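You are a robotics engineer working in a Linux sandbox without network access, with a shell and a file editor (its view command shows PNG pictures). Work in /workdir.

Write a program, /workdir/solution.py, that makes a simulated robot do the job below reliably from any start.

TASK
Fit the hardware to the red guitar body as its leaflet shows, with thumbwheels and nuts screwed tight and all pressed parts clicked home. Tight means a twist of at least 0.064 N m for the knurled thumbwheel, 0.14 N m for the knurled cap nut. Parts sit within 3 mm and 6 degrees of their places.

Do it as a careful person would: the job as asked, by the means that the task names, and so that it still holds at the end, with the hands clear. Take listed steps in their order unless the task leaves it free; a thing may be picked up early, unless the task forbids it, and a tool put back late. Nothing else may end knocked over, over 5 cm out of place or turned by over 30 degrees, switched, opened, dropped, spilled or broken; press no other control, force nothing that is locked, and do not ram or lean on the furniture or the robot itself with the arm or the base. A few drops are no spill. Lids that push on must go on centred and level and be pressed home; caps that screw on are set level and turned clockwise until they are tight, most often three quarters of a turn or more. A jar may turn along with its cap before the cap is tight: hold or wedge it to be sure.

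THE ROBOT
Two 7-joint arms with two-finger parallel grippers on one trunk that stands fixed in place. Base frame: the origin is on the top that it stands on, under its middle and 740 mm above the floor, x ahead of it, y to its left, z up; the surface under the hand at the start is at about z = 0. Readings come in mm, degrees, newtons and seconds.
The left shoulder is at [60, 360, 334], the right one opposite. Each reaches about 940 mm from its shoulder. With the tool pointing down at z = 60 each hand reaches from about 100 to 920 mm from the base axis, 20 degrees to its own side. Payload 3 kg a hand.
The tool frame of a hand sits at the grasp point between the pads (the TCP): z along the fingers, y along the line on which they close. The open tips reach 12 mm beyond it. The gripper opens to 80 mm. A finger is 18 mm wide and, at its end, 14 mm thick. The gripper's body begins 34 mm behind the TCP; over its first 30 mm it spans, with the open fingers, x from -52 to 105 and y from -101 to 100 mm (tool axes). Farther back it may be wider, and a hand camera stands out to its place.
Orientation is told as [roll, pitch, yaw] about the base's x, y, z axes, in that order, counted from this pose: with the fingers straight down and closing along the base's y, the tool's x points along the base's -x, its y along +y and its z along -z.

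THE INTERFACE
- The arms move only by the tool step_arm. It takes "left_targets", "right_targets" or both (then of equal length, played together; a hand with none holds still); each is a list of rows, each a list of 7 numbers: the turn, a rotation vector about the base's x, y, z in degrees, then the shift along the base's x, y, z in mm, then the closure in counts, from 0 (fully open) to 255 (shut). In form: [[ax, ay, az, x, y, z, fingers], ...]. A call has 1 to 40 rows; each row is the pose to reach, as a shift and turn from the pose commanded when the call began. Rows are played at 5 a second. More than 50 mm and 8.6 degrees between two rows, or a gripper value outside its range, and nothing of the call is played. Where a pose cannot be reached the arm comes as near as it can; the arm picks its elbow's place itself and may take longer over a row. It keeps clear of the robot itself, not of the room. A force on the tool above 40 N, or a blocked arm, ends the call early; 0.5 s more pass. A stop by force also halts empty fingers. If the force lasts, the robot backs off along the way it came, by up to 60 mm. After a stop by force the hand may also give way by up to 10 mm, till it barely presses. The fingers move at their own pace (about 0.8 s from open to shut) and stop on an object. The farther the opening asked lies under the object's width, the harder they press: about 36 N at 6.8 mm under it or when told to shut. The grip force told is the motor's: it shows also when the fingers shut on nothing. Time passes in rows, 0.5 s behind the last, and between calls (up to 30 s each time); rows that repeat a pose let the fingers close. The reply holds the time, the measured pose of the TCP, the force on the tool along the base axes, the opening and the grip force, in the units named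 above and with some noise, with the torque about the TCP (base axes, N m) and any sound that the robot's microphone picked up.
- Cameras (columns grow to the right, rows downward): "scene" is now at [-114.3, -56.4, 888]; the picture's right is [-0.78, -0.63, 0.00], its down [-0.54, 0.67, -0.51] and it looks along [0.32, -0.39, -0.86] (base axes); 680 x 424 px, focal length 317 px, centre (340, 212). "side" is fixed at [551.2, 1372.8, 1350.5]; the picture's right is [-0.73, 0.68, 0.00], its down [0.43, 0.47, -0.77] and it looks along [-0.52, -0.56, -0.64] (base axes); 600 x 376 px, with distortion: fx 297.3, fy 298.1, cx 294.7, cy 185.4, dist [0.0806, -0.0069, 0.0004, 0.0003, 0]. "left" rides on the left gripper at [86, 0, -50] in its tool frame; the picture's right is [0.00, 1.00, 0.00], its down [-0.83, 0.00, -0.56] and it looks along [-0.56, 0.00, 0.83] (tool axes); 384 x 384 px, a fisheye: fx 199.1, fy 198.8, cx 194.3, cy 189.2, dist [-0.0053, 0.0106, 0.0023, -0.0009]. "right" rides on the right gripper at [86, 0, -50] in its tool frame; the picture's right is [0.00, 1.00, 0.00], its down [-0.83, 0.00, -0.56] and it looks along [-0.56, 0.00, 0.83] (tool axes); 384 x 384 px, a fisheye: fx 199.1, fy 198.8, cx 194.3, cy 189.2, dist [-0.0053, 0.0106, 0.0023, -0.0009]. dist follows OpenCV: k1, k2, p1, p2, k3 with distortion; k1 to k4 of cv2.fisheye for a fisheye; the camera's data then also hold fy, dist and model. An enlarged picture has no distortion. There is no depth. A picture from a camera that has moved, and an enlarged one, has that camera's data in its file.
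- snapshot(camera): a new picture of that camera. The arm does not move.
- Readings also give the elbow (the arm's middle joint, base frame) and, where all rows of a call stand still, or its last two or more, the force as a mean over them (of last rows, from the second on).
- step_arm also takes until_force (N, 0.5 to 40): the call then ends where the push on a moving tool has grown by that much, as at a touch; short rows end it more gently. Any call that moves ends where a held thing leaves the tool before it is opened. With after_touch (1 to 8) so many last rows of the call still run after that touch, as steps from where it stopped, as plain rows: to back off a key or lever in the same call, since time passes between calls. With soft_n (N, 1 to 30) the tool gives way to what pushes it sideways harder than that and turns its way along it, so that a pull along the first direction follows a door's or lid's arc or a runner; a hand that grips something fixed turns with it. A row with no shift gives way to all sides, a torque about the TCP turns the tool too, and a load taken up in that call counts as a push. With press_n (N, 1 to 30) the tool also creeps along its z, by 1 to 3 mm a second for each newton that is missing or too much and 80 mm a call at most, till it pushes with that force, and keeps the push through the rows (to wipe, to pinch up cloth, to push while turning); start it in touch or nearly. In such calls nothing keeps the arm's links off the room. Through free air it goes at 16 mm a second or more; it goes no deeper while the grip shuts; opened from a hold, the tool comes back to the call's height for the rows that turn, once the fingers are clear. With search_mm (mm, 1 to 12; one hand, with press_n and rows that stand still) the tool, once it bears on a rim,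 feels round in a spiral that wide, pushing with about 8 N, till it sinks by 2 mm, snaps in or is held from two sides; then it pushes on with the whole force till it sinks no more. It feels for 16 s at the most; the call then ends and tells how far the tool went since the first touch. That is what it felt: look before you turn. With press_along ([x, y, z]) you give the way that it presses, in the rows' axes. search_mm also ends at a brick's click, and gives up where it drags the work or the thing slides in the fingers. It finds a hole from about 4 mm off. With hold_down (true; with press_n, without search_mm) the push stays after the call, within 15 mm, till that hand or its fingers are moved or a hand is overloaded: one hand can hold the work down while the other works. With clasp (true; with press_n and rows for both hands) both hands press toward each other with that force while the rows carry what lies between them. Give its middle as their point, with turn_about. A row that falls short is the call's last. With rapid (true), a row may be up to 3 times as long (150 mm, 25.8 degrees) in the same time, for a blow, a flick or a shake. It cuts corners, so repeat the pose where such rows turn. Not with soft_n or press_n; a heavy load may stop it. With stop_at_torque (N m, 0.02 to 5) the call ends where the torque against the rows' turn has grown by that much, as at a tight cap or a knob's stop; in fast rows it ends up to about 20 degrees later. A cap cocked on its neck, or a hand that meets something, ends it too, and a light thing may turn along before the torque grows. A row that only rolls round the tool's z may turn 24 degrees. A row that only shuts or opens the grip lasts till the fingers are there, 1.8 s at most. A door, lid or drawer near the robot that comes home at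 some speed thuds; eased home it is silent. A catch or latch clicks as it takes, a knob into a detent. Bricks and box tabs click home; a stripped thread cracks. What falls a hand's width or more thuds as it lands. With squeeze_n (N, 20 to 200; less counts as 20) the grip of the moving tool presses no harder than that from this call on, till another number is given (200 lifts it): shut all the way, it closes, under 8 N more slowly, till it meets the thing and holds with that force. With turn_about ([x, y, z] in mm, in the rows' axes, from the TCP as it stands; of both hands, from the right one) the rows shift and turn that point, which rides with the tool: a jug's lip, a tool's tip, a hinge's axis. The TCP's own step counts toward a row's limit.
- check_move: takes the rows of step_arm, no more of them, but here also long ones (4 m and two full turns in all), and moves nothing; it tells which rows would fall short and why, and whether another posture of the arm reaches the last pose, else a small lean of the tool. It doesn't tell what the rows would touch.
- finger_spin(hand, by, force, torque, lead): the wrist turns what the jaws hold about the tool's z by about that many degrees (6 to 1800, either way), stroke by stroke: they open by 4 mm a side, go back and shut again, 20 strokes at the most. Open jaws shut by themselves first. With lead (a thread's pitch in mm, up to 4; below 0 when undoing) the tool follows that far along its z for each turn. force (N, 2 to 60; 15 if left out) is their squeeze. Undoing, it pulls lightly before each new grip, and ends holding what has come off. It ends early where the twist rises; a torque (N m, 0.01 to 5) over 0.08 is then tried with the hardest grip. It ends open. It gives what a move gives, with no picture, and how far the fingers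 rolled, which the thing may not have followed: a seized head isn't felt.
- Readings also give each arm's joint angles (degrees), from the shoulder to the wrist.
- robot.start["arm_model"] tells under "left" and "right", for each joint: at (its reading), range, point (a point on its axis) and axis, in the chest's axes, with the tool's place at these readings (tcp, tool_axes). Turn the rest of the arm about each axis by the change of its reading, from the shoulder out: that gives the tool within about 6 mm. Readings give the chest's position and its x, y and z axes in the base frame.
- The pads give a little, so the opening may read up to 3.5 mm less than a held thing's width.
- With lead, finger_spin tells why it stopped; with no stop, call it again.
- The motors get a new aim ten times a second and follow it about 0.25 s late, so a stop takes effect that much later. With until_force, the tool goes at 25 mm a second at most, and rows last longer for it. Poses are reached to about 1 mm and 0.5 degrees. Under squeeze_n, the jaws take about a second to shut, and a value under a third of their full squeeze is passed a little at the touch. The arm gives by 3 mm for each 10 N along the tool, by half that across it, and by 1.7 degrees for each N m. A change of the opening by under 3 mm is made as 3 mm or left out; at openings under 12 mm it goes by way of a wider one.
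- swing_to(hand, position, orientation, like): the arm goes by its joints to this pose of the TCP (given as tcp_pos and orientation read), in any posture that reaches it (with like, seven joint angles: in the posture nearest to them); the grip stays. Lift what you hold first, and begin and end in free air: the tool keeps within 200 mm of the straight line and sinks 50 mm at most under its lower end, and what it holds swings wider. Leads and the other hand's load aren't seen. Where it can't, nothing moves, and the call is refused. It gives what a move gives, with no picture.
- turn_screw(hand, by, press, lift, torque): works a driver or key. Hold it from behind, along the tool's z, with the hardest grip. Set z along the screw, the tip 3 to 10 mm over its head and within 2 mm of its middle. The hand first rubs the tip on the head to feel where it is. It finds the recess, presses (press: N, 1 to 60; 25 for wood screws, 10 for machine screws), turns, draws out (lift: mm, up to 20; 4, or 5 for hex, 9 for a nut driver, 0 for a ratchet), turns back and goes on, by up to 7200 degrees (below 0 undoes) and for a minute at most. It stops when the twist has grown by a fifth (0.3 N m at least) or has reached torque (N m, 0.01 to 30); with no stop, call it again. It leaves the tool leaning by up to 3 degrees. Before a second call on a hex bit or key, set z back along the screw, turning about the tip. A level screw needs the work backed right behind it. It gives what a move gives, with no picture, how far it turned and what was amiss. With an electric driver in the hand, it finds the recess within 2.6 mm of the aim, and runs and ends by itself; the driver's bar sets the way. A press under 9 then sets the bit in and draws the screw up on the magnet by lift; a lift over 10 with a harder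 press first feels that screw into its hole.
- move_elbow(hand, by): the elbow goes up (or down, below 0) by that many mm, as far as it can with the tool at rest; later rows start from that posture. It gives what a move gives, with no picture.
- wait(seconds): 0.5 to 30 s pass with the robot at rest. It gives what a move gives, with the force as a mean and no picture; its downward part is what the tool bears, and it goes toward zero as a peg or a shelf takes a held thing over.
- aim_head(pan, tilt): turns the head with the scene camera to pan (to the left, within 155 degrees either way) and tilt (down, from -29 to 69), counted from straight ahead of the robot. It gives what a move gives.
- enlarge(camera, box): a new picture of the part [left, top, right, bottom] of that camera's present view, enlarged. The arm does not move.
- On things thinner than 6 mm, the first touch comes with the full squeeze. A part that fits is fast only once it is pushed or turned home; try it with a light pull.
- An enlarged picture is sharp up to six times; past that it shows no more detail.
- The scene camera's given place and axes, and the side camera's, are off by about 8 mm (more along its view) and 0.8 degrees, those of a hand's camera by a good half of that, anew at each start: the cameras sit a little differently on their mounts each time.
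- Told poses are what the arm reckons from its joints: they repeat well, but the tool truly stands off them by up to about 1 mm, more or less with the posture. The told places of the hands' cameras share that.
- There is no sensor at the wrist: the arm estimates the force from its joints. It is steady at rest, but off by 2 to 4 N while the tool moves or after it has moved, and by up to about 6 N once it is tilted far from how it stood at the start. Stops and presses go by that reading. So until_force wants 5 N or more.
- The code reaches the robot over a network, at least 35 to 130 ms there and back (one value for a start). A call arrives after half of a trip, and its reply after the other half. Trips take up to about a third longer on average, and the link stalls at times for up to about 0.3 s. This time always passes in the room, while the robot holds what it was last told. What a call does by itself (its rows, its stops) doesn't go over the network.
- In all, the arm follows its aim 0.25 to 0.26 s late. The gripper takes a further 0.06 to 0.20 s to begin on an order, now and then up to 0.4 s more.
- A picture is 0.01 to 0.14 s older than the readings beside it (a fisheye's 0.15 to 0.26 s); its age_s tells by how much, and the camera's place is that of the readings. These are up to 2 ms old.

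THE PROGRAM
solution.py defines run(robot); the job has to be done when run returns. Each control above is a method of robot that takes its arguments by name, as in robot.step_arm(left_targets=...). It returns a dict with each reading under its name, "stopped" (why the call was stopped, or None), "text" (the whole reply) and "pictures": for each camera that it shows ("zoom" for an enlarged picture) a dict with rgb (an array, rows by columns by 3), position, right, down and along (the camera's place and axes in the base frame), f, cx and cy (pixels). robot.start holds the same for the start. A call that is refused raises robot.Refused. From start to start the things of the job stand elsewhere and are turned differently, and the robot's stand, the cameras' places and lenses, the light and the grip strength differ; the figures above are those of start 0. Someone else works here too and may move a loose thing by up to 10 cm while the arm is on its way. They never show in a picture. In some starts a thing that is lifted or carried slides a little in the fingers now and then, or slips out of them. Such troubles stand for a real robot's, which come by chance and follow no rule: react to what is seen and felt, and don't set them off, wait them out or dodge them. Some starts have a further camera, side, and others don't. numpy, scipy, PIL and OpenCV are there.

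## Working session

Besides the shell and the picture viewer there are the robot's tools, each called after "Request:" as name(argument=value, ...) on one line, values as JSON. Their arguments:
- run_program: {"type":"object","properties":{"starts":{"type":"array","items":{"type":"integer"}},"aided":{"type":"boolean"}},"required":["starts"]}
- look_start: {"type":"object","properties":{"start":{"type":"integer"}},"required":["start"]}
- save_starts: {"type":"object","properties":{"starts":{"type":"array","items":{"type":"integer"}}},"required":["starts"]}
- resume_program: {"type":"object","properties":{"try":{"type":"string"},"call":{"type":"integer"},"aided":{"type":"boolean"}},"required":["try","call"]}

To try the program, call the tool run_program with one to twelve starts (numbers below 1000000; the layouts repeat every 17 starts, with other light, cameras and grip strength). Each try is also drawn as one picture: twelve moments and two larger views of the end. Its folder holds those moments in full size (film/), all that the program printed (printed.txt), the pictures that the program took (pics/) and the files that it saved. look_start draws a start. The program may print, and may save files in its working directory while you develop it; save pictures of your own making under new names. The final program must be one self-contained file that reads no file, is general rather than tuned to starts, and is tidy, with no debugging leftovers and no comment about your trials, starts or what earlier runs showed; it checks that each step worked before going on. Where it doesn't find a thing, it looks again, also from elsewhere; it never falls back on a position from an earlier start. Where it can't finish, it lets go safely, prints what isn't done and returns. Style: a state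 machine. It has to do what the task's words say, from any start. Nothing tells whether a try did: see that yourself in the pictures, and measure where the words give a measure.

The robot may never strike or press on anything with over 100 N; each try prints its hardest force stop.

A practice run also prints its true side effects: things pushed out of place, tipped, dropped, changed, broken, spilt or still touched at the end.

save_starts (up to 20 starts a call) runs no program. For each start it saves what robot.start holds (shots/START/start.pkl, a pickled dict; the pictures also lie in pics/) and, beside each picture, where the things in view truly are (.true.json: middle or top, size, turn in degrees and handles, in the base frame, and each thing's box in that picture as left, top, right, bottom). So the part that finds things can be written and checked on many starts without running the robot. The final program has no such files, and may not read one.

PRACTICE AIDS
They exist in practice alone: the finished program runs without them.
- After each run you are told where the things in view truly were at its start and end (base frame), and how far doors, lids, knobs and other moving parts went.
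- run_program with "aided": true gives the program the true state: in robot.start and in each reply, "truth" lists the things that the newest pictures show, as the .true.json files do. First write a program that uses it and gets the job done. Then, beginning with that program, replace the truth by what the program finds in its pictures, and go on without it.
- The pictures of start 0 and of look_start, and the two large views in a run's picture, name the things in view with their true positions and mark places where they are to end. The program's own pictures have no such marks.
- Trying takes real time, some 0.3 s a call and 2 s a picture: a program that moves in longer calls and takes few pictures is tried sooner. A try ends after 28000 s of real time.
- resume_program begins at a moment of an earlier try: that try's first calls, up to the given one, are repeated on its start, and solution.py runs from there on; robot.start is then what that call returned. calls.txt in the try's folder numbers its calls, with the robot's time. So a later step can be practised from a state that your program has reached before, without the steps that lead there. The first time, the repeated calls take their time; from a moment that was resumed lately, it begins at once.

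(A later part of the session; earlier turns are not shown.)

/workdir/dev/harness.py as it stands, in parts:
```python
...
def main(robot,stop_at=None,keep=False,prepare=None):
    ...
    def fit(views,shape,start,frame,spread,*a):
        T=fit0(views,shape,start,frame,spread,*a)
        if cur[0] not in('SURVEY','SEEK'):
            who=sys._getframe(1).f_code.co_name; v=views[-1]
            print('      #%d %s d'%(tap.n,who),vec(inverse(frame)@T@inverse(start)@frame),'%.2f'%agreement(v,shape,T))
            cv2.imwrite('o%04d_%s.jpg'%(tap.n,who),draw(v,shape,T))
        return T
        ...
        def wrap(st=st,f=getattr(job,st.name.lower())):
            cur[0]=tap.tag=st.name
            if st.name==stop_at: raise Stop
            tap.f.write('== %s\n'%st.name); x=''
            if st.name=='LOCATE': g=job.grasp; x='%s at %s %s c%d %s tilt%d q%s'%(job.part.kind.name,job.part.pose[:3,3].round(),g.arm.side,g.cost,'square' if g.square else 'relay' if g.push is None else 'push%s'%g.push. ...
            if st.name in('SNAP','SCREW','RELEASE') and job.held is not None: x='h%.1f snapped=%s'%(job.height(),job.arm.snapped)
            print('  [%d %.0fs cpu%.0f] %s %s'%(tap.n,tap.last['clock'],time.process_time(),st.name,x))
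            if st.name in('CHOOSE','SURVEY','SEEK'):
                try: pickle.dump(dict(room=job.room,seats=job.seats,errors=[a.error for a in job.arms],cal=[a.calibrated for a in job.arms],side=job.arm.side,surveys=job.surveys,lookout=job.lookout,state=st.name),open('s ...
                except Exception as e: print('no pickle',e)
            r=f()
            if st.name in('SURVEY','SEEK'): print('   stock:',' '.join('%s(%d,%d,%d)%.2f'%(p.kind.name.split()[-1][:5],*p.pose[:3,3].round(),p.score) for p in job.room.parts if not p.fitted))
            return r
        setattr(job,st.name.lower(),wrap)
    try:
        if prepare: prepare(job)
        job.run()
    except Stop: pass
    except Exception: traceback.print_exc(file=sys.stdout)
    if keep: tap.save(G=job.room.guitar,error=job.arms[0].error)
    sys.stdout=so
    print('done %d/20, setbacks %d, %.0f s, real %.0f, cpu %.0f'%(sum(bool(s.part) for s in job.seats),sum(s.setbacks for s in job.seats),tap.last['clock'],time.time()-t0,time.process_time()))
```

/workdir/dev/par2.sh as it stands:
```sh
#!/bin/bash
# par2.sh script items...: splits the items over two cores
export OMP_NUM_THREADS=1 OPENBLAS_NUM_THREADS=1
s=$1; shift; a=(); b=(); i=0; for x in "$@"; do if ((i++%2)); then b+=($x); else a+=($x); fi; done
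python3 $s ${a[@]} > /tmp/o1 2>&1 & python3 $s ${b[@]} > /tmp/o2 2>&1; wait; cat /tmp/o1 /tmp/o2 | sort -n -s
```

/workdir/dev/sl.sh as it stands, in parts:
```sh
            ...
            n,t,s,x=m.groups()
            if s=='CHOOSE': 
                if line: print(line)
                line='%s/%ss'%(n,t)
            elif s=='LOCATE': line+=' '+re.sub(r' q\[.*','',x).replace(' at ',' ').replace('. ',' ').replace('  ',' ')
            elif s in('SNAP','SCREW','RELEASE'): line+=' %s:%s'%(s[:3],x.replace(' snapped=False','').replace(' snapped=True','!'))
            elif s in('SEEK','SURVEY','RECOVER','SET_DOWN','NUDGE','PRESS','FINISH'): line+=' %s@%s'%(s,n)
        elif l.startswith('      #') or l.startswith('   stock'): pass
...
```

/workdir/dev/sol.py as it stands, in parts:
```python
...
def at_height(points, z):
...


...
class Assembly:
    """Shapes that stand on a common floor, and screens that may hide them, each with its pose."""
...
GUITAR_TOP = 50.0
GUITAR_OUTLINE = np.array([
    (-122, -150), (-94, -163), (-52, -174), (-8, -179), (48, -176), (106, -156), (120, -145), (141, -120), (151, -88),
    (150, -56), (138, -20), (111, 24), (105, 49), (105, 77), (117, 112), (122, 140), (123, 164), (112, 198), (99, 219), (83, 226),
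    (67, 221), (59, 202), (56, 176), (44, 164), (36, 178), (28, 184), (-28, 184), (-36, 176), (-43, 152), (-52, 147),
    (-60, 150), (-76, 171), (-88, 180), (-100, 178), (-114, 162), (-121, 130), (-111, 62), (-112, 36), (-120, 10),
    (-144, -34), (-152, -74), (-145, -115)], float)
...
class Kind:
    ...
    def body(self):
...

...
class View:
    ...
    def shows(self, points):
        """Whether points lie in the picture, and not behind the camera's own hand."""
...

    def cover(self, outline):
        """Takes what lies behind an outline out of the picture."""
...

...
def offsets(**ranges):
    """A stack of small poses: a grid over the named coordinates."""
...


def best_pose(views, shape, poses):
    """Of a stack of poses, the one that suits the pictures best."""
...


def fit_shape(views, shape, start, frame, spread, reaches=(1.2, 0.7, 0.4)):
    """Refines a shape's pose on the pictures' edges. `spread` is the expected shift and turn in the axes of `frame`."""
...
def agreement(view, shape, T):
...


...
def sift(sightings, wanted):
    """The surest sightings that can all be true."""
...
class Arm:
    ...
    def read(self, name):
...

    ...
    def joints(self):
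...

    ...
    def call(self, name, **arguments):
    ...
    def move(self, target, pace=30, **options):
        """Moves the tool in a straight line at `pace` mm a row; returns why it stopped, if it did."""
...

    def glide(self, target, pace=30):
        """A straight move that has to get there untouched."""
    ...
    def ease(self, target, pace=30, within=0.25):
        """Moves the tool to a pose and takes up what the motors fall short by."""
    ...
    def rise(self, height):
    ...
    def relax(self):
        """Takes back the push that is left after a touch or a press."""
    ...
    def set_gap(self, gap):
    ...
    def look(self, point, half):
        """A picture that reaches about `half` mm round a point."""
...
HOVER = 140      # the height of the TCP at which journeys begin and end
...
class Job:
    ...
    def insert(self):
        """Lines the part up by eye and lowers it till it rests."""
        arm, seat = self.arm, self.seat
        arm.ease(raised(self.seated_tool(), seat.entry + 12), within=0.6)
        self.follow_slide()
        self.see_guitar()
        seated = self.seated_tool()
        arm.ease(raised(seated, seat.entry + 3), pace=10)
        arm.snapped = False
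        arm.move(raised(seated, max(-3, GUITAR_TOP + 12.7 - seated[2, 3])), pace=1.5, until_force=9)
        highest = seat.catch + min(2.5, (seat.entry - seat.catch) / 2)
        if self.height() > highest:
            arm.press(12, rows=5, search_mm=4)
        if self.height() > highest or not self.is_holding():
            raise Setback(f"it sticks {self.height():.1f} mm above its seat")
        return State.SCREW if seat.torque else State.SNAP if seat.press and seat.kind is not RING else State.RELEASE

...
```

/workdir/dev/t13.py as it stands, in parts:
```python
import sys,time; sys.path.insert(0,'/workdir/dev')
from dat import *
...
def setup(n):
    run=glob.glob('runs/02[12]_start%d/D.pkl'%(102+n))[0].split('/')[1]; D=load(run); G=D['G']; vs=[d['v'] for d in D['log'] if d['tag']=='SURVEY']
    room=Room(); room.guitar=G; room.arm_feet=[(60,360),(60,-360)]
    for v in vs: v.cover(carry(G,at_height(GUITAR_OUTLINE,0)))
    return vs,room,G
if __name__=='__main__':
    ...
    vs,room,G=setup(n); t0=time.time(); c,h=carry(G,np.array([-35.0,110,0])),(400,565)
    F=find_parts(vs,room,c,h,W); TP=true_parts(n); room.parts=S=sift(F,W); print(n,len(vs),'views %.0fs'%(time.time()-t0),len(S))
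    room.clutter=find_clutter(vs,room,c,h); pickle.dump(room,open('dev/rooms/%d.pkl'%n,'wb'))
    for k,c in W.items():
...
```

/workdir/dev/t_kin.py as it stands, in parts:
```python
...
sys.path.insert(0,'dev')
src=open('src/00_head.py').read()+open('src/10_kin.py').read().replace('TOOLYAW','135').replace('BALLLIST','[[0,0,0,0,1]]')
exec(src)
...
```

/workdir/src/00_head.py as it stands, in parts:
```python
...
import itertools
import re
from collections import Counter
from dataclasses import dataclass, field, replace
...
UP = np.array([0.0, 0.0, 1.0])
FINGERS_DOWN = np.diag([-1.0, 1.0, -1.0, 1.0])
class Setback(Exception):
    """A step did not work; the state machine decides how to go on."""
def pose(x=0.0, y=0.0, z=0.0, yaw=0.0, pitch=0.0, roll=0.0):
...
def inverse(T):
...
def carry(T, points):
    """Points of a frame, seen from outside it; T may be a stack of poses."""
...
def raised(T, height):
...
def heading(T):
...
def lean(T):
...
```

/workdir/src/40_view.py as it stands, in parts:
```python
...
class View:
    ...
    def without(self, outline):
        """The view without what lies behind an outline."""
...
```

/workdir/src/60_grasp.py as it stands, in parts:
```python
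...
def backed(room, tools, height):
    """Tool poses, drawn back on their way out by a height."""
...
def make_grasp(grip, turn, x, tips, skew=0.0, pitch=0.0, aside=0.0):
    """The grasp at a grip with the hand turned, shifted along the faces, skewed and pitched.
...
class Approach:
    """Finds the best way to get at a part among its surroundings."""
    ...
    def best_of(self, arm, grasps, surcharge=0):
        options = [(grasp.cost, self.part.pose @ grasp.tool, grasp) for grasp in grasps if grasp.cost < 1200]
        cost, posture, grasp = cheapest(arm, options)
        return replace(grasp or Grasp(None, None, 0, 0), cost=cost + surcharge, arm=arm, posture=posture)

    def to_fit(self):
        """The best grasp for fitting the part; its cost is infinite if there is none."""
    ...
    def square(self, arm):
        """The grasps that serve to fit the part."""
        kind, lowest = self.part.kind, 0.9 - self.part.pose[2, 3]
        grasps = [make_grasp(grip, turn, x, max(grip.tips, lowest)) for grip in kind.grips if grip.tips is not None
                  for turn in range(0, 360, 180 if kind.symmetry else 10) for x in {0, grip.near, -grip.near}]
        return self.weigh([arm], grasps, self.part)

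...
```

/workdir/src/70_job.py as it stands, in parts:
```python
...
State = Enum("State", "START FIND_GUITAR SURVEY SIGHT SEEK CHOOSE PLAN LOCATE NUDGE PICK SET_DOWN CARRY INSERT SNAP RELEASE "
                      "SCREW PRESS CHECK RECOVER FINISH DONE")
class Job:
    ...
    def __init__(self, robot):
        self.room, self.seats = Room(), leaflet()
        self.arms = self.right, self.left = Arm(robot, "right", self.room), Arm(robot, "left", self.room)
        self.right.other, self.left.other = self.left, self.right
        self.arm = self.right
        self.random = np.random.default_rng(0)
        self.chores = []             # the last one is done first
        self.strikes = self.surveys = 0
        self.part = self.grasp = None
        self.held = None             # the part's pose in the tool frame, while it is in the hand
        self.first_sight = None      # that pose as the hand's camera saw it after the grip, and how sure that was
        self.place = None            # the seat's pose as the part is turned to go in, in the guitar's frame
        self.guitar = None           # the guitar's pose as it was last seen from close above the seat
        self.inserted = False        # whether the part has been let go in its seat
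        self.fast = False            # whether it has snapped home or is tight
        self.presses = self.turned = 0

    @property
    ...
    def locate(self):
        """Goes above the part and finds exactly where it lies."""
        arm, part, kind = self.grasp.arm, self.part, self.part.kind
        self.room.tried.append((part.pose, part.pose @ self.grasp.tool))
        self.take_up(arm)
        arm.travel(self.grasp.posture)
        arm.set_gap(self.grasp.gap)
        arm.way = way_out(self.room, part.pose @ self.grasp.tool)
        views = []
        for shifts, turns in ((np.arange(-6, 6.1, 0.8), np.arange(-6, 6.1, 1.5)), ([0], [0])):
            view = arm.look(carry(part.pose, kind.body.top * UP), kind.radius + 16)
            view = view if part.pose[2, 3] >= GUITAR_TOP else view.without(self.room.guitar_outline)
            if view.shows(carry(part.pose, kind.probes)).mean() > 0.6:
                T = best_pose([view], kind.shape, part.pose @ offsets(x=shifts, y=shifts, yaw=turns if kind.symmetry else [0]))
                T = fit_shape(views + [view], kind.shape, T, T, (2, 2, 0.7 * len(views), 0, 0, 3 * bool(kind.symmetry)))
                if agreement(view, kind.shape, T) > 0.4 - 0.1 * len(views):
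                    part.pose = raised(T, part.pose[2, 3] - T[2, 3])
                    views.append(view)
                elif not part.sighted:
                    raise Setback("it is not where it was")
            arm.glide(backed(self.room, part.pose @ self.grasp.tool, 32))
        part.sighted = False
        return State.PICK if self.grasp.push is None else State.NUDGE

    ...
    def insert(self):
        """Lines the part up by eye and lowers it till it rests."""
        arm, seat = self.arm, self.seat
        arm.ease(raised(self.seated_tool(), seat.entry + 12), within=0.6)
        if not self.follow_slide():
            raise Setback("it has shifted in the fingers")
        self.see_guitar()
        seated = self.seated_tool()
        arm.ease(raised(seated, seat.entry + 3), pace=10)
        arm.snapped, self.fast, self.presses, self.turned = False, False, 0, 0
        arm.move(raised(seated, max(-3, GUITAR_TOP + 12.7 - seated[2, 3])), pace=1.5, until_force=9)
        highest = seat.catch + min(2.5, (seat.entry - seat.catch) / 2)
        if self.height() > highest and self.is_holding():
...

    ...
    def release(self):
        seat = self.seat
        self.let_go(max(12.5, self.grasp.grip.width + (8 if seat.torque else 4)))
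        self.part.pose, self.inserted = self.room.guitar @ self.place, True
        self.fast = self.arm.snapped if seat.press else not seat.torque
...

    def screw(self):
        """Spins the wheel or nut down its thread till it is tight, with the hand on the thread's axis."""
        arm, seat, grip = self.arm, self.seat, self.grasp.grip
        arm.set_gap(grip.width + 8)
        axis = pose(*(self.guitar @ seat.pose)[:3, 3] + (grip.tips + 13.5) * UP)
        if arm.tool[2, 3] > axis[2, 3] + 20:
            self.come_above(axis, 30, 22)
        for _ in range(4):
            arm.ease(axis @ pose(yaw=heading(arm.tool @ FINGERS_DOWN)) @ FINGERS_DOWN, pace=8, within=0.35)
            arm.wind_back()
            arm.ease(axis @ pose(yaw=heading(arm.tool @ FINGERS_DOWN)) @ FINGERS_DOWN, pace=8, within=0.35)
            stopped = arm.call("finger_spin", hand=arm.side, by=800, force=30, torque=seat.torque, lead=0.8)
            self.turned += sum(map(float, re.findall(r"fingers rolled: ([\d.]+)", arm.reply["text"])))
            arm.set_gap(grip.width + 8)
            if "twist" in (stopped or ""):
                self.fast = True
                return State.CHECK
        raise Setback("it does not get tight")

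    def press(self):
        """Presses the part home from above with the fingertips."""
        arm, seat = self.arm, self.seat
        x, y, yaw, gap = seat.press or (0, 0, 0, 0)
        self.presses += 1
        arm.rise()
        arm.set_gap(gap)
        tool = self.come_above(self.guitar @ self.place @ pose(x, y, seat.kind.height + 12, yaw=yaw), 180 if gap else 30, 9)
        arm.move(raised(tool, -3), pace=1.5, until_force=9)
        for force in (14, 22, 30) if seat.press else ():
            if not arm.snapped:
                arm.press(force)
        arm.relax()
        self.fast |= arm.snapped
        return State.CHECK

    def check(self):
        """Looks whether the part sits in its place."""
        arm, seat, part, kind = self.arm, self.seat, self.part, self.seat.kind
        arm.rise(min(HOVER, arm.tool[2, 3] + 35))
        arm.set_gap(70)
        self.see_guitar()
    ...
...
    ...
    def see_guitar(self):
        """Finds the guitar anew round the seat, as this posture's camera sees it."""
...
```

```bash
        high, sure = (inverse(seated) @ T @ self.place)[2, 3], agreement(view, shape, T)
        arm.rise()
        if sure > 0.4 and (high < 4 if self.fast else high < 1.5 and self.presses > 1):
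            print(f"Step {seat.step}: the {kind.name} is fitted ({high:+.1f} mm, {sure:.2f}).")
            seat.done = part.fitted = True
            self.inserted, self.strikes = False, 0
            return State.CHOOSE
        print(f"The {kind.name} is not home ({high:+.1f} mm, {sure:.2f}).")
        self.strikes += 2
        if sure > 0.4 and self.presses < 3:
            return State.SCREW if seat.torque else State.PRESS
        self.inserted = False
        self.chores.append(part)
        return State.CHOOSE

    # -- getting out of trouble

    def recover(self):
        """Gets the hand clear after a setback, and goes on from what it then holds."""
        arm, part = self.arm, self.part
        if not self.right.calibrated:
            return State.START
        if self.held is not None and self.is_holding():
            arm.rise()
            return State.CARRY if self.strikes % 3 and not self.chores else State.SET_DOWN
        if self.held is not None:
            part.pose = pose(*arm.tool[:2, 3])
        self.let_go(max(self.grasp.gap if self.grasp else 0, arm.read("finger_gap")))
        arm.rise()
        if self.inserted:
            self.come_above(self.guitar @ self.place @ pose(z=part.kind.height + 12), 30, 35)
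            return State.CHECK
        return State.SEEK if part and not part.fitted else State.CHOOSE if self.surveys else State.SURVEY

    def finish(self):
        """Sets down what the hand still holds, takes the hand away and tells how things stand."""
        arm = self.arm
        undone = [seat.kind.name for seat in self.seats if not seat.done]
        print("Not done: " + ", ".join(undone) if undone else "All the hardware is fitted.")
        if self.held is not None:
            arm.move(raised(arm.tool, 10 - arm.tool[2, 3]), pace=3, until_force=8)
            self.let_go(self.grasp.gap)
        arm.rise()
        arm.park()
        return State.DONE

    # -- what the states share

    def take_up(self, arm):
        """Goes on with this arm, with the other one out of its way."""
        if arm is not self.arm:
            self.arm.park()
            self.arm = arm
        if not arm.calibrated:
            self.calibrate(arm, [])

    def calibrate(self, arm, views):
        """Finds the error of a hand's camera on the guitar; the first arm also fixes the guitar's pose."""
        guitar, known = self.room.guitar, arm.other.calibrated
        for x, y, z, yaw, pitch in ((0, 0, 220, 0, 10), (0, 30, 140, -80, 0), (0, -60, 140, 80, 0), (0, 0, 200, 150, 10),
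                                    (0, 0, 200, -150, 10), (0, 60, 110, 0, 0), (-20, -60, 110, 0, 0)):
            if arm.go(guitar @ pose(x, y, z, yaw=yaw, pitch=pitch) @ FINGERS_DOWN):
                views.append(arm.look(carry(guitar, np.array([-10.0, y, 0])), 0.8 * z))
        for yaw, distance in ((0, 200), (90, 300), (180, 220), (-90, 260), (45, 180), (-45, 340), (135, 240)):
            if len(views) < 5 and arm.face(carry(guitar, np.array([-30.0, 70, 0])), distance, [yaw]):
                views.append(arm.look(carry(guitar, np.array([-20.0, 40, 0])), 150))
        filled = [seat.pose[:3, 3] for seat in self.seats if seat.done]
        cavities = [cavity for cavity in GUITAR_CAVITIES if all(cavity.distance(point) > 0 for point in filled)]
        if len(views) < 2 or not cavities:
            raise Setback(f"the {arm.side} camera does not see enough of the guitar")
        guitar, error, share = fit_guitar(views, cavities, guitar, arm.error, known)
        if share < 0.5:
            raise Setback(f"the {arm.side} camera does not make out the guitar's cavities")
        self.room.guitar, arm.error, arm.calibrated = guitar, error, True

    def viewpoints(self):
        """Points of the bench round the guitar, row by row in a zigzag."""
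        columns = (290, 150, -10, -175, -330)
        points = np.array([(x, y, -GUITAR_TOP) for row, y in enumerate((-370, -220, -60, 100, 265, 440))
                           for x in columns[::1 if row % 2 else -1] if abs(x) > 100 or abs(y) > 150])
        points = carry(self.room.guitar, points)
        from_feet = np.linalg.norm(points[:, None, :2] - self.room.arm_feet, axis=2).min(1)
        return points[(self.room.distance(points + 100 * UP) > -15) & (from_feet > 100)]

    def find_again(self, views, half, floors):
        """Renews the part's pose from views of the square round it; False if they do not show it."""
        part = self.part
        sightings = find_parts(views, self.room, part.pose[:2, 3], half, {part.kind: self.wanted[part.kind]}, floors)
        for sighting in sift(sightings, {part.kind: 1}, [other for other in self.room.parts if other is not part]):
            part.pose = sighting.pose
            return True
        return False

    def will_be_awkward(self, part):
        """Whether a part stands on another one, or will have no square grasp when its turn comes."""
        earlier = list(itertools.takewhile(lambda seat: seat.kind is not part.kind, self.seats))
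        then = copy.copy(self.room)
        then.parts = ([Part(seat.kind, then.guitar @ seat.pose) for seat in earlier]
                      + [other for other in then.loose if all(other.kind is not seat.kind for seat in earlier)])
        return part.pose[2, 3] > part.kind.rest or Approach(self.arms, then, part, self.random).to_fit().cost > self.COMFORTABLE

    def reach_down(self, above=0):
        """Lowers the hand to the chosen grasp, or to a little above it; returns by how much it falls short."""
        arm, tool = self.arm, raised(self.part.pose @ self.grasp.tool, above)
        arm.ease(backed(self.room, tool, 30), within=0.35)
        arm.move(tool, pace=10, until_force=10)
        arm.settle()
        return np.linalg.norm(arm.tool[:3, 3] - tool[:3, 3])

    def come_above(self, spot, step, height):
        """Takes the empty hand to a height above a spot, turned by the best multiple of `step`; returns its pose there."""
        self.arm.rise()
        _, posture, tool = cheapest(self.arm, [(0, T, T) for T in spot @ offsets(yaw=range(0, 360, step)) @ FINGERS_DOWN])
        if posture is None:
            raise Setback("the arm does not reach its seat")
        self.arm.travel(posture)
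        self.arm.ease(raised(tool, height))
        return tool

    def is_holding(self):
        width = self.grasp.grip.width
        return max(1.2, width - 4.5) < self.arm.read("finger_gap") < width + 2.5

    def see_held(self, held, least=-np.inf):
        """The part's pose in the hand as the camera sees it, and how sure that is. Below `least` it looks farther."""
        kind = self.part.kind
        view = self.arm.look(carry(self.arm.tool @ held, kind.height / 2 * UP), kind.radius + 6)
        for slides in (offsets(x=[0]), offsets(x=np.arange(-4, 4.1), z=np.arange(-2, 8.1), pitch=range(-15, 16, 3))):
            T = fit_shape([view], kind.shape, best_pose([view], kind.shape, view.tool @ slides @ held), view.tool,
                          (1, 0.4, 1, 0.5, 2, bool(kind.symmetry)), (2, 1.2, 0.7, 0.4))
            if agreement(view, kind.shape, T) > least:
                break
        return inverse(view.tool) @ T, agreement(view, kind.shape, T)

    def follow_slide(self):
        """Takes account of how the part has slid in the fingers; False if the camera cannot tell."""
        if not self.is_holding():
            raise Setback("it has slipped out of the fingers")
        former, former_sure = self.first_sight
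        sight, sure = self.see_held(former, 0.7 * former_sure)
        if sure < 0.5 * former_sure:
            return False
        slide = sight @ inverse(former)
        if np.linalg.norm(sight[:3, 3] - former[:3, 3]) > 0.8 or lean(slide) > 1.5:
            self.held, self.first_sight = slide @ self.held, (sight, sure)
        return True

    def see_guitar(self):
        """Finds the guitar anew round the seat, as this posture's camera sees it."""
        guitar = self.room.guitar
        view = self.arm.look((guitar @ self.place)[:3, 3], 75)
        fitted = [(part.kind.shape, inverse(guitar) @ part.pose) for part in self.room.parts
                  if part.fitted or (part is self.part and self.inserted)]
        in_hand = [] if self.held is None else [(self.part.kind.shape, inverse(guitar) @ view.tool @ self.held)]
        scene = Assembly([(Shape(GUITAR_FIXTURES.blocks[:-4], GUITAR_CAVITIES), np.eye(4)), *fitted], in_hand)
        self.guitar = fit_shape([view], scene, guitar, guitar @ self.place, (1, 1, 0.7, 0.1, 0.1, 0.2))

    def seated_tool(self):
        return self.guitar @ self.place @ inverse(self.held)

    def height(self):
        """How high the held part is above its seat."""
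        return self.arm.tool[2, 3] - self.seated_tool()[2, 3]

    def let_go(self, gap):
        self.arm.relax()
        self.arm.set_gap(gap)
        self.held, self.arm.load = None, np.zeros((0, 3))


def gripped(part, grip, tool):
    """A part's pose in the tool frame once the fingers have centred it and turned it along their pads."""
    held = inverse(tool) @ part.pose
    _, across, _, middle = (held @ grip.frame)[:3].T
    if not part.kind.symmetry:
        return pose(y=-middle[1]) @ held
    skew = np.cross(across, (0, np.sign(across[1]), 0))
    return twist((0, 0, 0, *np.degrees(np.arcsin(np.linalg.norm(skew))) * unit(skew))) @ pose(y=-middle @ across / across[1]) @ held


def run(robot):
    Job(robot).run()
E
sed -n 225,260p runs/023_start0/tap.txt | cut -c1-200;  sed -n 335,378p runs/023_start0/tap.txt | cut -c1-200
```

```text
205 enlarge camera=right box=[156, 217, 222, 283] 
206 enlarge camera=right box=[90, 104, 290, 304] 
207 285s step_arm right=1x[-0.4, -0.0, -0.0, 0.4, 0.8, -9.4, 255.0] -> [416.1, -539.1, 86.4] F[-0.2, 0.9, 0.9] gap18.7 q[-14, 7, -12, 156, 4, 16, -60] 
208 286s wait seconds=0.5 -> [416.2, -539.1, 86.5] F[-0.1, 1.1, 0.9] gap18.7 q[-14, 7, -12, 156, 4, 17, -60] 
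209 287s step_arm right=1x[0.1, -0.2, -0.0, 0.2, -0.9, 0.4, 255.0] -> [416.9, -540.2, 87.3] F[-0.1, 1.3, 0.7] gap18.7 q[-14, 7, -12, 156, 4, 17, -60] 
210 288s wait seconds=0.5 -> [416.9, -540.1, 87.2] F[-0.2, 1.3, 0.6] gap18.7 q[-14, 7, -12, 156, 4, 17, -60] 
211 289s step_arm right=1x[0.1, -0.2, -0.0, -0.5, 0.1, -0.3, 255.0] -> [416.2, -540.4, 87.3] F[0.1, 1.0, 0.5] gap18.7 q[-14, 7, -12, 156, 5, 16, -61] 
212 290s wait seconds=0.5 -> [416.1, -540.5, 87.2] F[0.1, 1.2, 0.6] gap18.7 q[-14, 7, -12, 156, 5, 16, -61] 
213 291s step_arm right=1x[-0.2, 0.2, -0.0, 0.3, 0.5, -0.3, 255.0] -> [416.3, -540.3, 86.5] F[-0.5, 0.9, 1.2] gap18.7 q[-14, 7, -12, 156, 4, 17, -60] 
214 295s step_arm right=16x[0.1, -0.2, -0.0, 0.1, 0.3, -23.4, 255.0] until_force=9 -> [416.5, -540.6, 70.4] F[-0.3, 0.7, 1.7] gap18.3 q[-15, 11, -10, 156, 7, 14, -62] stopped in row 15: the force on t
== SCREW
215 296s wait seconds=0.5 -> [416.4, -540.5, 70.4] F[-0.8, -4.6, 1.4] gap18.3 q[-15, 11, -10, 156, 6, 13, -61] 
216 298s step_arm right=1x[0, 0, 0, 0, 0, 0, 163] -> [416.4, -540.5, 70.3] F[-1.0, 0.4, 1.7] gap28.5 q[-15, 11, -10, 156, 7, 13, -62] 
217 299s wait seconds=0.5 -> [416.4, -540.6, 70.4] F[-1.1, 0.4, 1.6] gap28.5 q[-15, 11, -10, 156, 7, 13, -62] 
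218 300s step_arm right=1x[0.6, 0.2, -0.0, -0.2, 0.4, -2.5, 163.0] -> [416.4, -539.0, 67.6] F[-1.3, -0.9, 1.6] gap28.5 q[-16, 11, -9, 156, 9, 13, -63] 
219 301s wait seconds=0.5 -> [416.3, -539.1, 67.7] F[-1.2, -0.8, 1.7] gap28.5 q[-16, 11, -9, 156, 9, 13, -63] 
220 302s step_arm right=1x[-0.2, 0.3, 0.0, -0.1, -1.1, 0.2, 163.0] -> [416.2, -540.4, 67.6] F[-1.5, -0.9, 1.0] gap28.5 q[-15, 11, -10, 155, 7, 14, -62] 
221 303s wait seconds=0.5 -> [416.2, -540.3, 67.6] F[-1.5, -0.9, 1.0] gap28.5 q[-15, 11, -10, 155, 7, 14, -62] 
222 333s finger_spin by=540 force=30 torque=0.1 lead=0.8 -> [416.7, -540.9, 66.8] F[0.7, 0.2, -0.7] gap30.0 q[17, 15, -37, 153, 33, 17, 100] fingers rolled: 540.0 / strokes: 4
223 334s step_arm right=1x[0, 0, 0, 0, 0, 0, 163] -> [416.7, -540.8, 66.8] F[0.8, 0.1, -0.6] gap30.0 q[17, 15, -37, 153, 33, 17, 100] 
224 335s wait seconds=0.5 -> [416.7, -540.9, 66.8] F[0.7, 0.0, -0.7] gap30.0 q[17, 15, -37, 153, 33, 17, 100] 
225 336s step_arm right=1x[-0.2, -0.4, 0.0, -0.5, 0.7, 1.1, 163.0] -> [416.8, -540.9, 67.5] F[0.4, 0.0, -0.7] gap30.0 q[18, 15, -37, 154, 32, 17, 100] 
226 337s wait seconds=0.5 -> [416.9, -541.0, 67.5] F[0.3, 0.0, -0.7] gap30.0 q[18, 15, -37, 154, 32, 17, 100] 
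227 338s step_arm right=1x[0.1, -0.0, -0.0, -0.7, 0.8, 0.4, 163.0] -> [415.4, -539.5, 67.8] F[0.0, -0.6, -1.4] gap30.0 q[18, 15, -38, 154, 32, 17, 100] 
228 339s wait seconds=0.5 -> [415.6, -539.6, 67.9] F[0.1, -0.6, -1.3] gap30.0 q[18, 15, -38, 154, 32, 17, 100] 
229 340s step_arm right=1x[0.1, -0.0, -0.0, 0.6, -0.6, 0.0, 163.0] -> [416.2, -540.2, 68.1] F[-0.7, -0.2, -0.6] gap30.0 q[17, 15, -37, 154, 33, 17, 99] 
230 341s wait seconds=0.5 -> [416.1, -540.3, 68.0] F[-0.6, -0.3, -0.6] gap30.0 q[17, 15, -37, 154, 33, 17, 99] 
231 381s finger_spin by=540 force=30 torque=0.1 lead=0.8 -> [416.7, -540.9, 67.1] F[-0.3, -0.7, 0.7] gap29.6 q[14, 15, -34, 154, 31, 16, 101] fingers rolled: 540.0 / strokes: 4
232 382s step_arm right=1x[0, 0, 0, 0, 0, 0, 163] -> [416.7, -540.9, 67.1] F[-0.2, -0.7, 0.8] gap29.6 q[14, 15, -34, 154, 31, 16, 101] 
233 383s wait seconds=0.5 -> [416.7, -540.9, 67.1] F[-0.3, -0.8, 0.9] gap29.6 q[14, 15, -34, 154, 31, 16, 101] 
234 384s step_arm right=1x[-0.1, 0.0, -0.0, -0.5, 0.7, 0.8, 163.0] -> [416.3, -540.3, 67.9] F[-0.4, -0.6, 0.7] gap29.6 q[15, 14, -35, 154, 31, 16, 101] 
235 385s wait seconds=0.5 -> [416.3, -540.2, 68.0] F[-0.2, -0.7, 0.2] gap29.6 q[15, 14, -35, 154, 30, 16, 101] 
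236 420s finger_spin by=540 force=30 torque=0.1 lead=0.8 -> [416.5, -541.0, 67.5] F[1.0, 0.4, 0.3] gap29.6 q[2, 12, -24, 155, 20, 15, 54] fingers rolled: 339.0 / strokes: 4 / stopped: the twist at the
237 421s step_arm right=1x[0, 0, 0, 0, 0, 0, 163] -> [416.5, -541.0, 67.5] F[1.0, 0.4, 0.3] gap29.6 q[2, 13, -24, 155, 20, 15, 54] 
== CHECK
238 422s step_arm right=2x[0.0, 0.0, 0.0, 0.0, 0.0, 35.0, 163.0] -> [416.5, -541.0, 102.6] F[0.4, -0.6, 0.3] gap29.6 q[7, 5, -32, 156, 7, 20, 64] 
304 500s wait seconds=0.5 -> [342.7, -539.8, 88.6] F[1.4, -0.3, -0.6] gap19.5 q[-31, 0, -2, 167, -3, 14, -30] 
305 501s step_arm right=1x[0.3, -0.2, -0.1, -0.5, -0.6, -0.6, 255.0] -> [342.0, -540.4, 87.3] F[1.5, -0.2, -0.9] gap19.5 q[-30, 0, -2, 167, 0, 14, -32] 
306 502s wait seconds=0.5 -> [342.0, -540.7, 87.4] F[1.5, -0.1, -1.0] gap19.5 q[-30, 0, -2, 167, 0, 14, -32] 
307 503s step_arm right=1x[-0.4, -0.1, -0.0, 0.2, 0.3, 0.6, 255.0] -> [342.0, -540.3, 88.4] F[2.1, -0.4, -1.2] gap19.5 q[-31, -1, -2, 167, -3, 13, -30] 
308 506s step_arm right=17x[0.3, -0.2, 0.0, 0.2, -0.1, -24.2, 255.0] until_force=9 -> [342.4, -540.5, 70.4] F[1.1, -0.7, 0.6] gap19.1 q[-31, 4, -2, 167, 0, 9, -32] stopped in row 14: the force on the 
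== SCREW
309 507s wait seconds=0.5 -> [342.4, -540.5, 70.4] F[1.4, -0.7, 0.4] gap19.1 q[-31, 4, -2, 167, 0, 9, -32] 
310 508s step_arm right=1x[0, 0, 0, 0, 0, 0, 163] -> [342.3, -540.5, 70.3] F[0.7, -0.7, 0.6] gap29.2 q[-31, 4, -2, 167, 0, 9, -32] 
311 510s wait seconds=0.5 -> [342.4, -540.5, 70.3] F[0.7, -0.8, 0.6] gap29.2 q[-31, 4, -2, 167, 0, 9, -32] 
312 510s step_arm right=1x[0.1, -0.1, -0.0, -0.5, 0.1, -2.1, 163.0] -> [341.8, -539.8, 68.6] F[1.1, -0.6, 0.2] gap29.2 q[-31, 4, -2, 167, 0, 9, -32] 
313 512s wait seconds=0.5 -> [341.7, -539.8, 68.6] F[1.1, -0.6, 0.2] gap29.2 q[-31, 4, -2, 167, 0, 9, -32] 
314 512s step_arm right=1x[0.1, -0.1, -0.0, 0.2, -0.6, -0.4, 163.0] -> [342.2, -540.9, 68.6] F[0.4, -0.4, 0.5] gap29.2 q[-31, 4, -2, 167, 0, 9, -32] 
315 514s wait seconds=0.5 -> [342.2, -540.8, 68.6] F[0.5, -0.4, 0.4] gap29.2 q[-31, 4, -2, 167, 0, 9, -32] 
316 514s step_arm right=1x[0.1, -0.1, -0.0, -0.3, 0.4, -0.4, 163.0] -> [341.7, -540.1, 67.6] F[0.2, -0.1, -0.1] gap29.2 q[-32, 5, 0, 167, 3, 8, -35] 
317 516s wait seconds=0.5 -> [341.7, -540.1, 67.8] F[0.6, -0.3, -0.2] gap29.2 q[-32, 5, -1, 167, 2, 8, -34] 
318 516s step_arm right=1x[-0.2, 0.3, -0.0, 0.2, -0.3, 0.4, 163.0] -> [342.6, -540.9, 68.2] F[0.9, 0.1, -0.2] gap29.2 q[-31, 5, -2, 167, 0, 9, -32] 
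319 548s finger_spin by=540 force=30 torque=0.1 lead=0.8 -> [342.9, -540.9, 67.6] F[0.3, -0.4, 0.6] gap32.0 q[29, 10, -51, 164, 39, 12, 120] fingers rolled: 540.0 / strokes: 4
320 549s step_arm right=1x[0, 0, 0, 0, 0, 0, 163] -> [342.9, -540.9, 67.6] F[0.3, -0.3, 0.7] gap28.9 q[29, 10, -51, 164, 39, 12, 120] 
321 551s step_arm right=3x[0.0, 0.0, 0.0, 0.0, 0.0, 72.4, 163.0] -> [343.0, -541.0, 140.3] F[-1.9, 0.6, 0.0] gap28.9 q[87, 29, -108, 164, 50, 37, 113] 
322 552s swing_to like=[79.9, 45.6, -98.7, 162.3, 65.9, 50.7, 103.0] -> [342.2, -540.0, 140.5] F[0.0, 0.5, 0.3] gap28.9 q[80, 46, -99, 162, 66, 52, 103] 
323 554s wait seconds=0.5 -> [342.1, -540.0, 140.5] F[0.1, 0.5, 0.3] gap28.9 q[80, 46, -99, 162, 66, 51, 103] 
324 555s step_arm right=2x[-0.0, -0.2, 0.0, -0.2, -0.4, -50.3, 163.0] -> [342.1, -540.4, 90.0] F[-0.1, 1.2, -0.2] gap28.9 q[68, 41, -83, 161, 76, 43, 97] 
325 556s wait seconds=0.5 -> [342.1, -540.4, 89.8] F[-0.2, 1.2, 0.2] gap28.9 q[68, 41, -83, 161, 76, 43, 97] 
326 557s step_arm right=1x[0.0, 0.3, 0.0, -0.2, -0.0, 0.4, 163.0] -> [342.2, -540.2, 90.6] F[0.4, 0.8, 0.2] gap28.9 q[68, 42, -83, 160, 75, 43, 98] 
327 558s wait seconds=0.5 -> [342.0, -540.2, 90.2] F[0.2, 1.1, 0.3] gap28.9 q[68, 42, -83, 160, 75, 43, 98] 
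328 559s step_arm right=3x[-0.0, -0.1, 0.0, -0.1, -0.2, -22.0, 163.0] -> [341.7, -540.7, 67.9] F[0.1, 1.4, 1.3] gap28.9 q[62, 42, -76, 159, 80, 41, 94] 
329 560s wait seconds=0.5 -> [341.6, -540.6, 68.1] F[0.1, 1.4, 1.2] gap28.9 q[62, 42, -76, 159, 80, 41, 94] 
330 561s step_arm right=1x[-0.0, -0.1, 0.0, 0.3, 0.2, 0.1, 163.0] -> [341.6, -540.6, 68.1] F[0.1, 1.4, 1.4] gap28.9 q[62, 42, -76, 159, 80, 41, 94] 
331 562s wait seconds=0.5 -> [341.6, -540.6, 68.1] F[0.1, 1.3, 1.3] gap28.9 q[62, 42, -76, 159, 80, 41, 94] 
332 563s step_arm right=1x[-0.0, -0.1, 0.0, 0.3, 0.2, 0.1, 163.0] -> [341.6, -540.6, 68.1] F[0.2, 1.4, 1.3] gap28.9 q[62, 42, -76, 159, 80, 41, 94] 
333 564s wait seconds=0.5 -> [341.6, -540.6, 68.1] F[0.1, 1.5, 1.3] gap28.9 q[62, 42, -76, 159, 80, 41, 94] 
334 565s step_arm right=1x[-0.0, -0.1, 0.0, 0.3, 0.2, 0.1, 163.0] -> [342.6, -540.3, 68.6] F[0.0, 1.0, 0.4] gap28.9 q[62, 41, -76, 159, 80, 40, 94] 
335 604s finger_spin by=540 force=30 torque=0.1 lead=0.8 -> [342.9, -540.7, 69.1] F[0.5, 2.0, 2.2] gap29.6 q[50, 21, -68, 161, 63, 21, 104] fingers rolled: 540.0 / strokes: 4
336 604s step_arm right=1x[0, 0, 0, 0, 0, 0, 163] -> [342.9, -540.7, 69.1] F[0.5, 2.1, 2.2] gap29.6 q[50, 21, -68, 161, 63, 21, 104] 
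337 606s wait seconds=0.5 -> [342.9, -540.7, 69.1] F[0.5, 2.0, 2.2] gap29.6 q[50, 21, -68, 161, 63, 21, 104] 
338 606s step_arm right=1x[0.4, 0.2, 0.0, -1.0, 0.3, -0.9, 163.0] -> [341.8, -540.9, 68.0] F[1.0, 1.0, 2.5] gap29.6 q[50, 21, -67, 161, 62, 22, 104] 
339 608s wait seconds=0.5 -> [341.9, -540.9, 68.0] F[1.0, 1.0, 2.6] gap29.6 q[50, 21, -67, 161, 62, 22, 104] 
340 608s step_arm right=1x[-0.0, -0.1, 0.0, 0.0, 0.5, 0.2, 163.0] -> [341.9, -540.9, 68.0] F[1.0, 1.1, 2.5] gap29.6 q[50, 21, -67, 161, 62, 22, 104] 
341 610s wait seconds=0.5 -> [341.9, -540.9, 68.0] F[1.1, 1.0, 2.6] gap29.6 q[50, 21, -67, 161, 62, 22, 104] 
342 610s step_arm right=1x[-0.0, -0.1, 0.0, 0.0, 0.5, 0.2, 163.0] -> [341.8, -539.4, 68.0] F[1.1, 0.3, 2.1] gap29.6 q[50, 20, -67, 162, 63, 22, 103] 
343 612s wait seconds=0.5 -> [341.9, -539.4, 68.0] F[1.2, 0.3, 2.1] gap29.6 q[50, 20, -67, 161, 63, 22, 103] 
344 612s step_arm right=1x[-0.3, 0.3, -0.0, 0.0, -1.0, 0.2, 163.0] -> [341.9, -540.8, 68.8] F[1.1, 0.9, 2.2] gap29.6 q[51, 21, -68, 161, 62, 22, 104] 
345 662s finger_spin by=540 force=30 torque=0.1 lead=0.8 -> [342.4, -540.7, 69.0] F[-0.3, -0.3, 0.9] gap29.6 q[5, 6, -33, 166, 17, 10, -19] fingers rolled: 365.0 / strokes: 5 / stopped: the twist at t
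346 662s step_arm right=1x[0, 0, 0, 0, 0, 0, 163] -> [342.4, -540.7, 69.0] F[-0.3, -0.2, 0.9] gap29.6 q[5, 6, -33, 166, 17, 10, -19] 
```

```bash
cd /workdir; cat > dev/ed.py <<'E'
def sub(p,old,new):
    p='/workdir/src/'+p if '/' not in p else p
    s=open(p).read(); assert s.count(old)==1,(p,old,s.count(old)); open(p,'w').write(s.replace(old,new))
def between(p,a,b,new):
    p='/workdir/src/'+p if '/' not in p else p
    s=open(p).read(); i=s.index(a); j=s.index(b,i) if b else len(s); open(p,'w').write(s[:i]+new+s[j:])
E
python3 - <<'E'
import sys; sys.path.insert(0,'dev')
from ed import *
sub('00_head.py','import re\n','')
p='70_job.py'
between(p,'''        views = []
        for shifts, turns in''','''        part.sighted = False
''','''        views = self.look_closer([])
        arm.glide(backed(self.room, part.pose @ self.grasp.tool, 35))
        self.look_closer(views)
''')
sub(p,'''        arm, part, kind = self.grasp.arm, self.part, self.part.kind
        self.room.tried''','''        arm, part = self.grasp.arm, self.part
        self.room.tried''')
sub(p,'''    def will_be_awkward(''','''    def look_closer(self, views):
        """Refines the part's pose with one more view, unless the part is hidden; returns the views that count."""
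        part, kind = self.part, self.part.kind
        view = self.arm.look(carry(part.pose, kind.body.top * UP), kind.radius + 16)
        view = view if part.pose[2, 3] >= GUITAR_TOP else view.without(self.room.guitar_outline)
        if view.shows(carry(part.pose, kind.probes)).mean() < 0.6:
            return views
        steps = np.arange(-6, 6.1, 0.8)
        poses = part.pose[None] if views else part.pose @ offsets(x=steps, y=steps, yaw=steps[::2] if kind.symmetry else [0])
        T = best_pose([view], kind.shape, poses)
        T = fit_shape(views + [view], kind.shape, T, T, (2, 2, 0.7 * len(views), 0, 0, 3 * bool(kind.symmetry)))
        if agreement(view, kind.shape, T) > 0.4 - 0.1 * len(views):
            part.pose = raised(T, part.pose[2, 3] - T[2, 3])
            return views + [view]
        if not part.sighted:
            raise Setback("it is not where it was")
        return views

    def will_be_awkward(''')
sub(p,"return part.pose[2, 3] > part.kind.rest or Approach(self.arms, then, part, self.random).to_fit().cost > self.COMFORTABLE",
 """return (part.pose[2, 3] > part.kind.rest + 1
                or Approach(self.arms, then, part, self.random).to_fit().cost > self.COMFORTABLE)""")
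sub(p,'''        self.fast = False            # whether it has snapped home or is tight
        self.presses = self.turned = 0
''','''        self.fast = False            # whether it has been felt to be home or tight
        self.reworks = 0             # how often it has been pressed or screwed since
''')
sub(p,"        arm.snapped, self.fast, self.presses, self.turned = False, False, 0, 0\n","        arm.snapped = False\n")
sub(p,"self.part.pose, self.inserted = self.room.guitar @ self.place, True","self.part.pose, self.inserted, self.reworks = self.room.guitar @ self.place, True, 0")
between(p,'    def screw(self):','    # -- getting out of trouble','''    def screw(self):
        """Spins the wheel or nut down its thread till it is tight. One that has bound too high is first undone a turn."""
        arm, seat, grip = self.arm, self.seat, self.grasp.grip
        axis = pose(*(self.guitar @ seat.pose)[:3, 3] + (grip.tips + 13.5) * UP)
        self.reworks += 1
        if arm.tool[2, 3] > axis[2, 3] + 20:
            arm.set_gap(grip.width + 8)
            self.come_above(axis, 30, 22)
        for by in [-360] * self.fast + [810] * 5:
            wind_up = np.clip(arm.joints[6] + 45 + 70 * np.sign(by), -170, 170)
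            arm.ease(axis @ pose(yaw=heading(arm.tool @ FINGERS_DOWN) + wind_up) @ FINGERS_DOWN, pace=8, within=0.5)
            stopped = arm.call("finger_spin", hand=arm.side, by=by, force=30, torque=seat.torque * (1 if by > 0 else 2),
                               lead=0.8 * np.sign(by))
            arm.set_gap(grip.width + 8)
            self.fast = by > 0 and "twist" in (stopped or "")
            if self.fast:
                break
        return State.CHECK

    def press(self):
        """Feels for the part from above with the fingertips, and presses it home."""
        arm, seat = self.arm, self.seat
        x, y, yaw, gap = seat.press or (0, 0, 0, 0)
        self.reworks += 1
        arm.rise()
        arm.set_gap(gap)
        tool = self.come_above(self.guitar @ self.place @ pose(x, y, seat.kind.height + 12, yaw=yaw), 180 if gap else 30, 9)
        touched = arm.move(raised(tool, -4), pace=1.5, until_force=9)
        for force in (14, 22, 30) if seat.press and touched else ():
            if not arm.snapped:
                arm.press(force)
        arm.relax()
        low_enough = bool(touched) and arm.tool[2, 3] < tool[2, 3] + 2
        self.fast = arm.snapped or (low_enough and (not seat.press or self.reworks > 1))
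        return State.CHECK

    def check(self):
        """Looks whether the part sits in its place. Where eye and touch disagree, it is worked on again."""
        arm, seat, part, kind = self.arm, self.seat, self.part, self.seat.kind
        arm.rise(min(HOVER, arm.tool[2, 3] + 35))
        arm.set_gap(70)
        self.see_guitar()
        seated = self.guitar @ self.place
        view = arm.look(carry(seated, kind.height / 2 * UP), kind.radius + 10)
        shape = Assembly([(kind.shape, self.place)], [])
        T = best_pose([view], shape, self.guitar @ offsets(z=np.arange(-4, 8.1, 0.5)))
        T = fit_shape([view], shape, T, seated, (0.3, 0.3, 3, 1, 1, bool(kind.symmetry)))
        high, sure = (inverse(seated) @ T @ self.place)[2, 3], agreement(view, shape, T)
        arm.rise()
        looks_home = sure > 0.4 and high < (0.7 * seat.catch if seat.torque else 3.5)
        if self.fast and (looks_home or self.reworks > 1):
            print(f"Step {seat.step}: the {kind.name} is fitted ({high:+.1f} mm, {sure:.2f}).")
            seat.done = part.fitted = True
            self.inserted, self.strikes = False, 0
            return State.CHOOSE
        print(f"The {kind.name} is not home yet ({high:+.1f} mm, {sure:.2f}).")
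        self.strikes += 1
        if self.reworks < 3:
            return State.SCREW if seat.torque else State.PRESS
        self.inserted = False
        self.chores.append(part)
        return State.CHOOSE

''')
sub(p,'''        return State.SEEK if part and not part.fitted else State.CHOOSE if self.surveys else State.SURVEY
''','''        if not self.surveys or self.strikes % 6 == 0:
            return State.SURVEY
        return State.SEEK if part else State.CHOOSE
''')
sub('60_grasp.py','''        grasps = [make_grasp(grip, turn, x, max(grip.tips, lowest)) for grip in kind.grips if grip.tips is not None
                  for turn''','''        grasps = [replace(make_grasp(grip, turn, x, max(grip.tips, lowest)), cost=2 * abs(x))
                  for grip in kind.grips if grip.tips is not None
                  for turn''')
p='dev/harness.py'
between(p,"            if st.name=='LOCATE'","            if st.name in('SNAP'","""            if st.name=='LOCATE': g=job.grasp; x='%s at %s %s c%d %s tilt%d q%s'%(job.part.kind.name,job.part.pose[:3,3].round(),g.arm.side,g.cost,'square' if not job.chores else 'relay' if g.push is None else '%s%s'%('drag' if g.drag else 'push',(job.part.pose[:3,:3]@g.push).round()),180-lean(g.tool),g.posture.round())
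            if st.name in('SIGHT','SEEK','PLAN'): x='%s %s'%(job.part.kind.name,job.part.pose[:3,3].round(1))
""")
between(p,"            if st.name in('CHOOSE','SURVEY','SEEK'):","            return r\n","""            if st.name in('CHOOSE','SURVEY','SEEK','SIGHT'):
                try: pickle.dump(dict(room=job.room,seats=job.seats,errors=[a.error for a in job.arms],cal=[a.calibrated for a in job.arms],side=job.arm.side,surveys=job.surveys,chores=job.chores,part=job.part,strikes=job.strikes,state=st.name),open('s%04d.pkl'%tap.n,'wb'))
                except Exception as e: print('no pickle',e)
            r=f()
            if st.name=='SURVEY': print('   stock:',' '.join('%s(%d,%d,%d)%.2f%s'%(p.kind.name.split()[-1][:5],*p.pose[:3,3].round(),p.score,'*'*(p in job.chores)) for p in job.room.loose))
            if st.name in('SEEK','SIGHT') and r.name=='CHOOSE': print('   stock: found',job.part.pose[:3,3].round(1),'%.0f'%heading(job.part.pose))
""")
sub(p,"if cur[0] not in('SURVEY','SEEK'):","if cur[0] not in('SURVEY','SEEK','SIGHT'):")
sub(p,"sum(bool(s.part) for s in job.seats),sum(s.setbacks for s in job.seats)","sum(s.done for s in job.seats),open('log.txt').read().count('] RECOVER')")
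sub('dev/sl.sh',"""            if s=='CHOOSE': 
                if line: print(line)
                line='%s/%ss'%(n,t)""","""            if s=='CHOOSE': 
                if ' ' in line and not re.search(r'SIGHT@\\d+$',line): print(line); line=''
                line=line or '%s/%ss'%(n,t)""")
sub('dev/sl.sh',"('SEEK','SURVEY','RECOVER'","('SIGHT','SEEK','SURVEY','RECOVER'")
E
python3 dev/build.py; python3 -m pyflakes dev/sol.py 2>&1 | head; python3 -c "import sys; sys.path.insert(0,'dev'); import sol"
python3 - <<'E'
import sys; sys.path.insert(0,'/workdir/dev')
from ed import *
p='dev/t13.py'
sub(p,"    for v in vs: v.cover(carry(G,at_height(GUITAR_OUTLINE,0)))\n","")
sub(p,"sift(F,W)","sift(F,W,[])")
sub(p,"; pickle.dump(room,open('dev/rooms/%d.pkl'%n,'wb'))","; print('   raised:',[(p.kind.name,p.pose[2,3].round(1)) for p in S if p.pose[2,3]>p.kind.rest+1])")
E
dev/par2.sh dev/t13.py 1 3 > /dev/null; cat /tmp/o1 /tmp/o2
```

```text
python3.13: No module named pyflakes
1 25 views 11s 19
   raised: []
   thumbwheel     +1.19(254,-740)
   gold pickup    +0.47*
3 24 views 10s 20
   raised: []
   cap nut        +0.84* +0.79*!2.7,0
   pickguard      +1.12*!3.0,1
```

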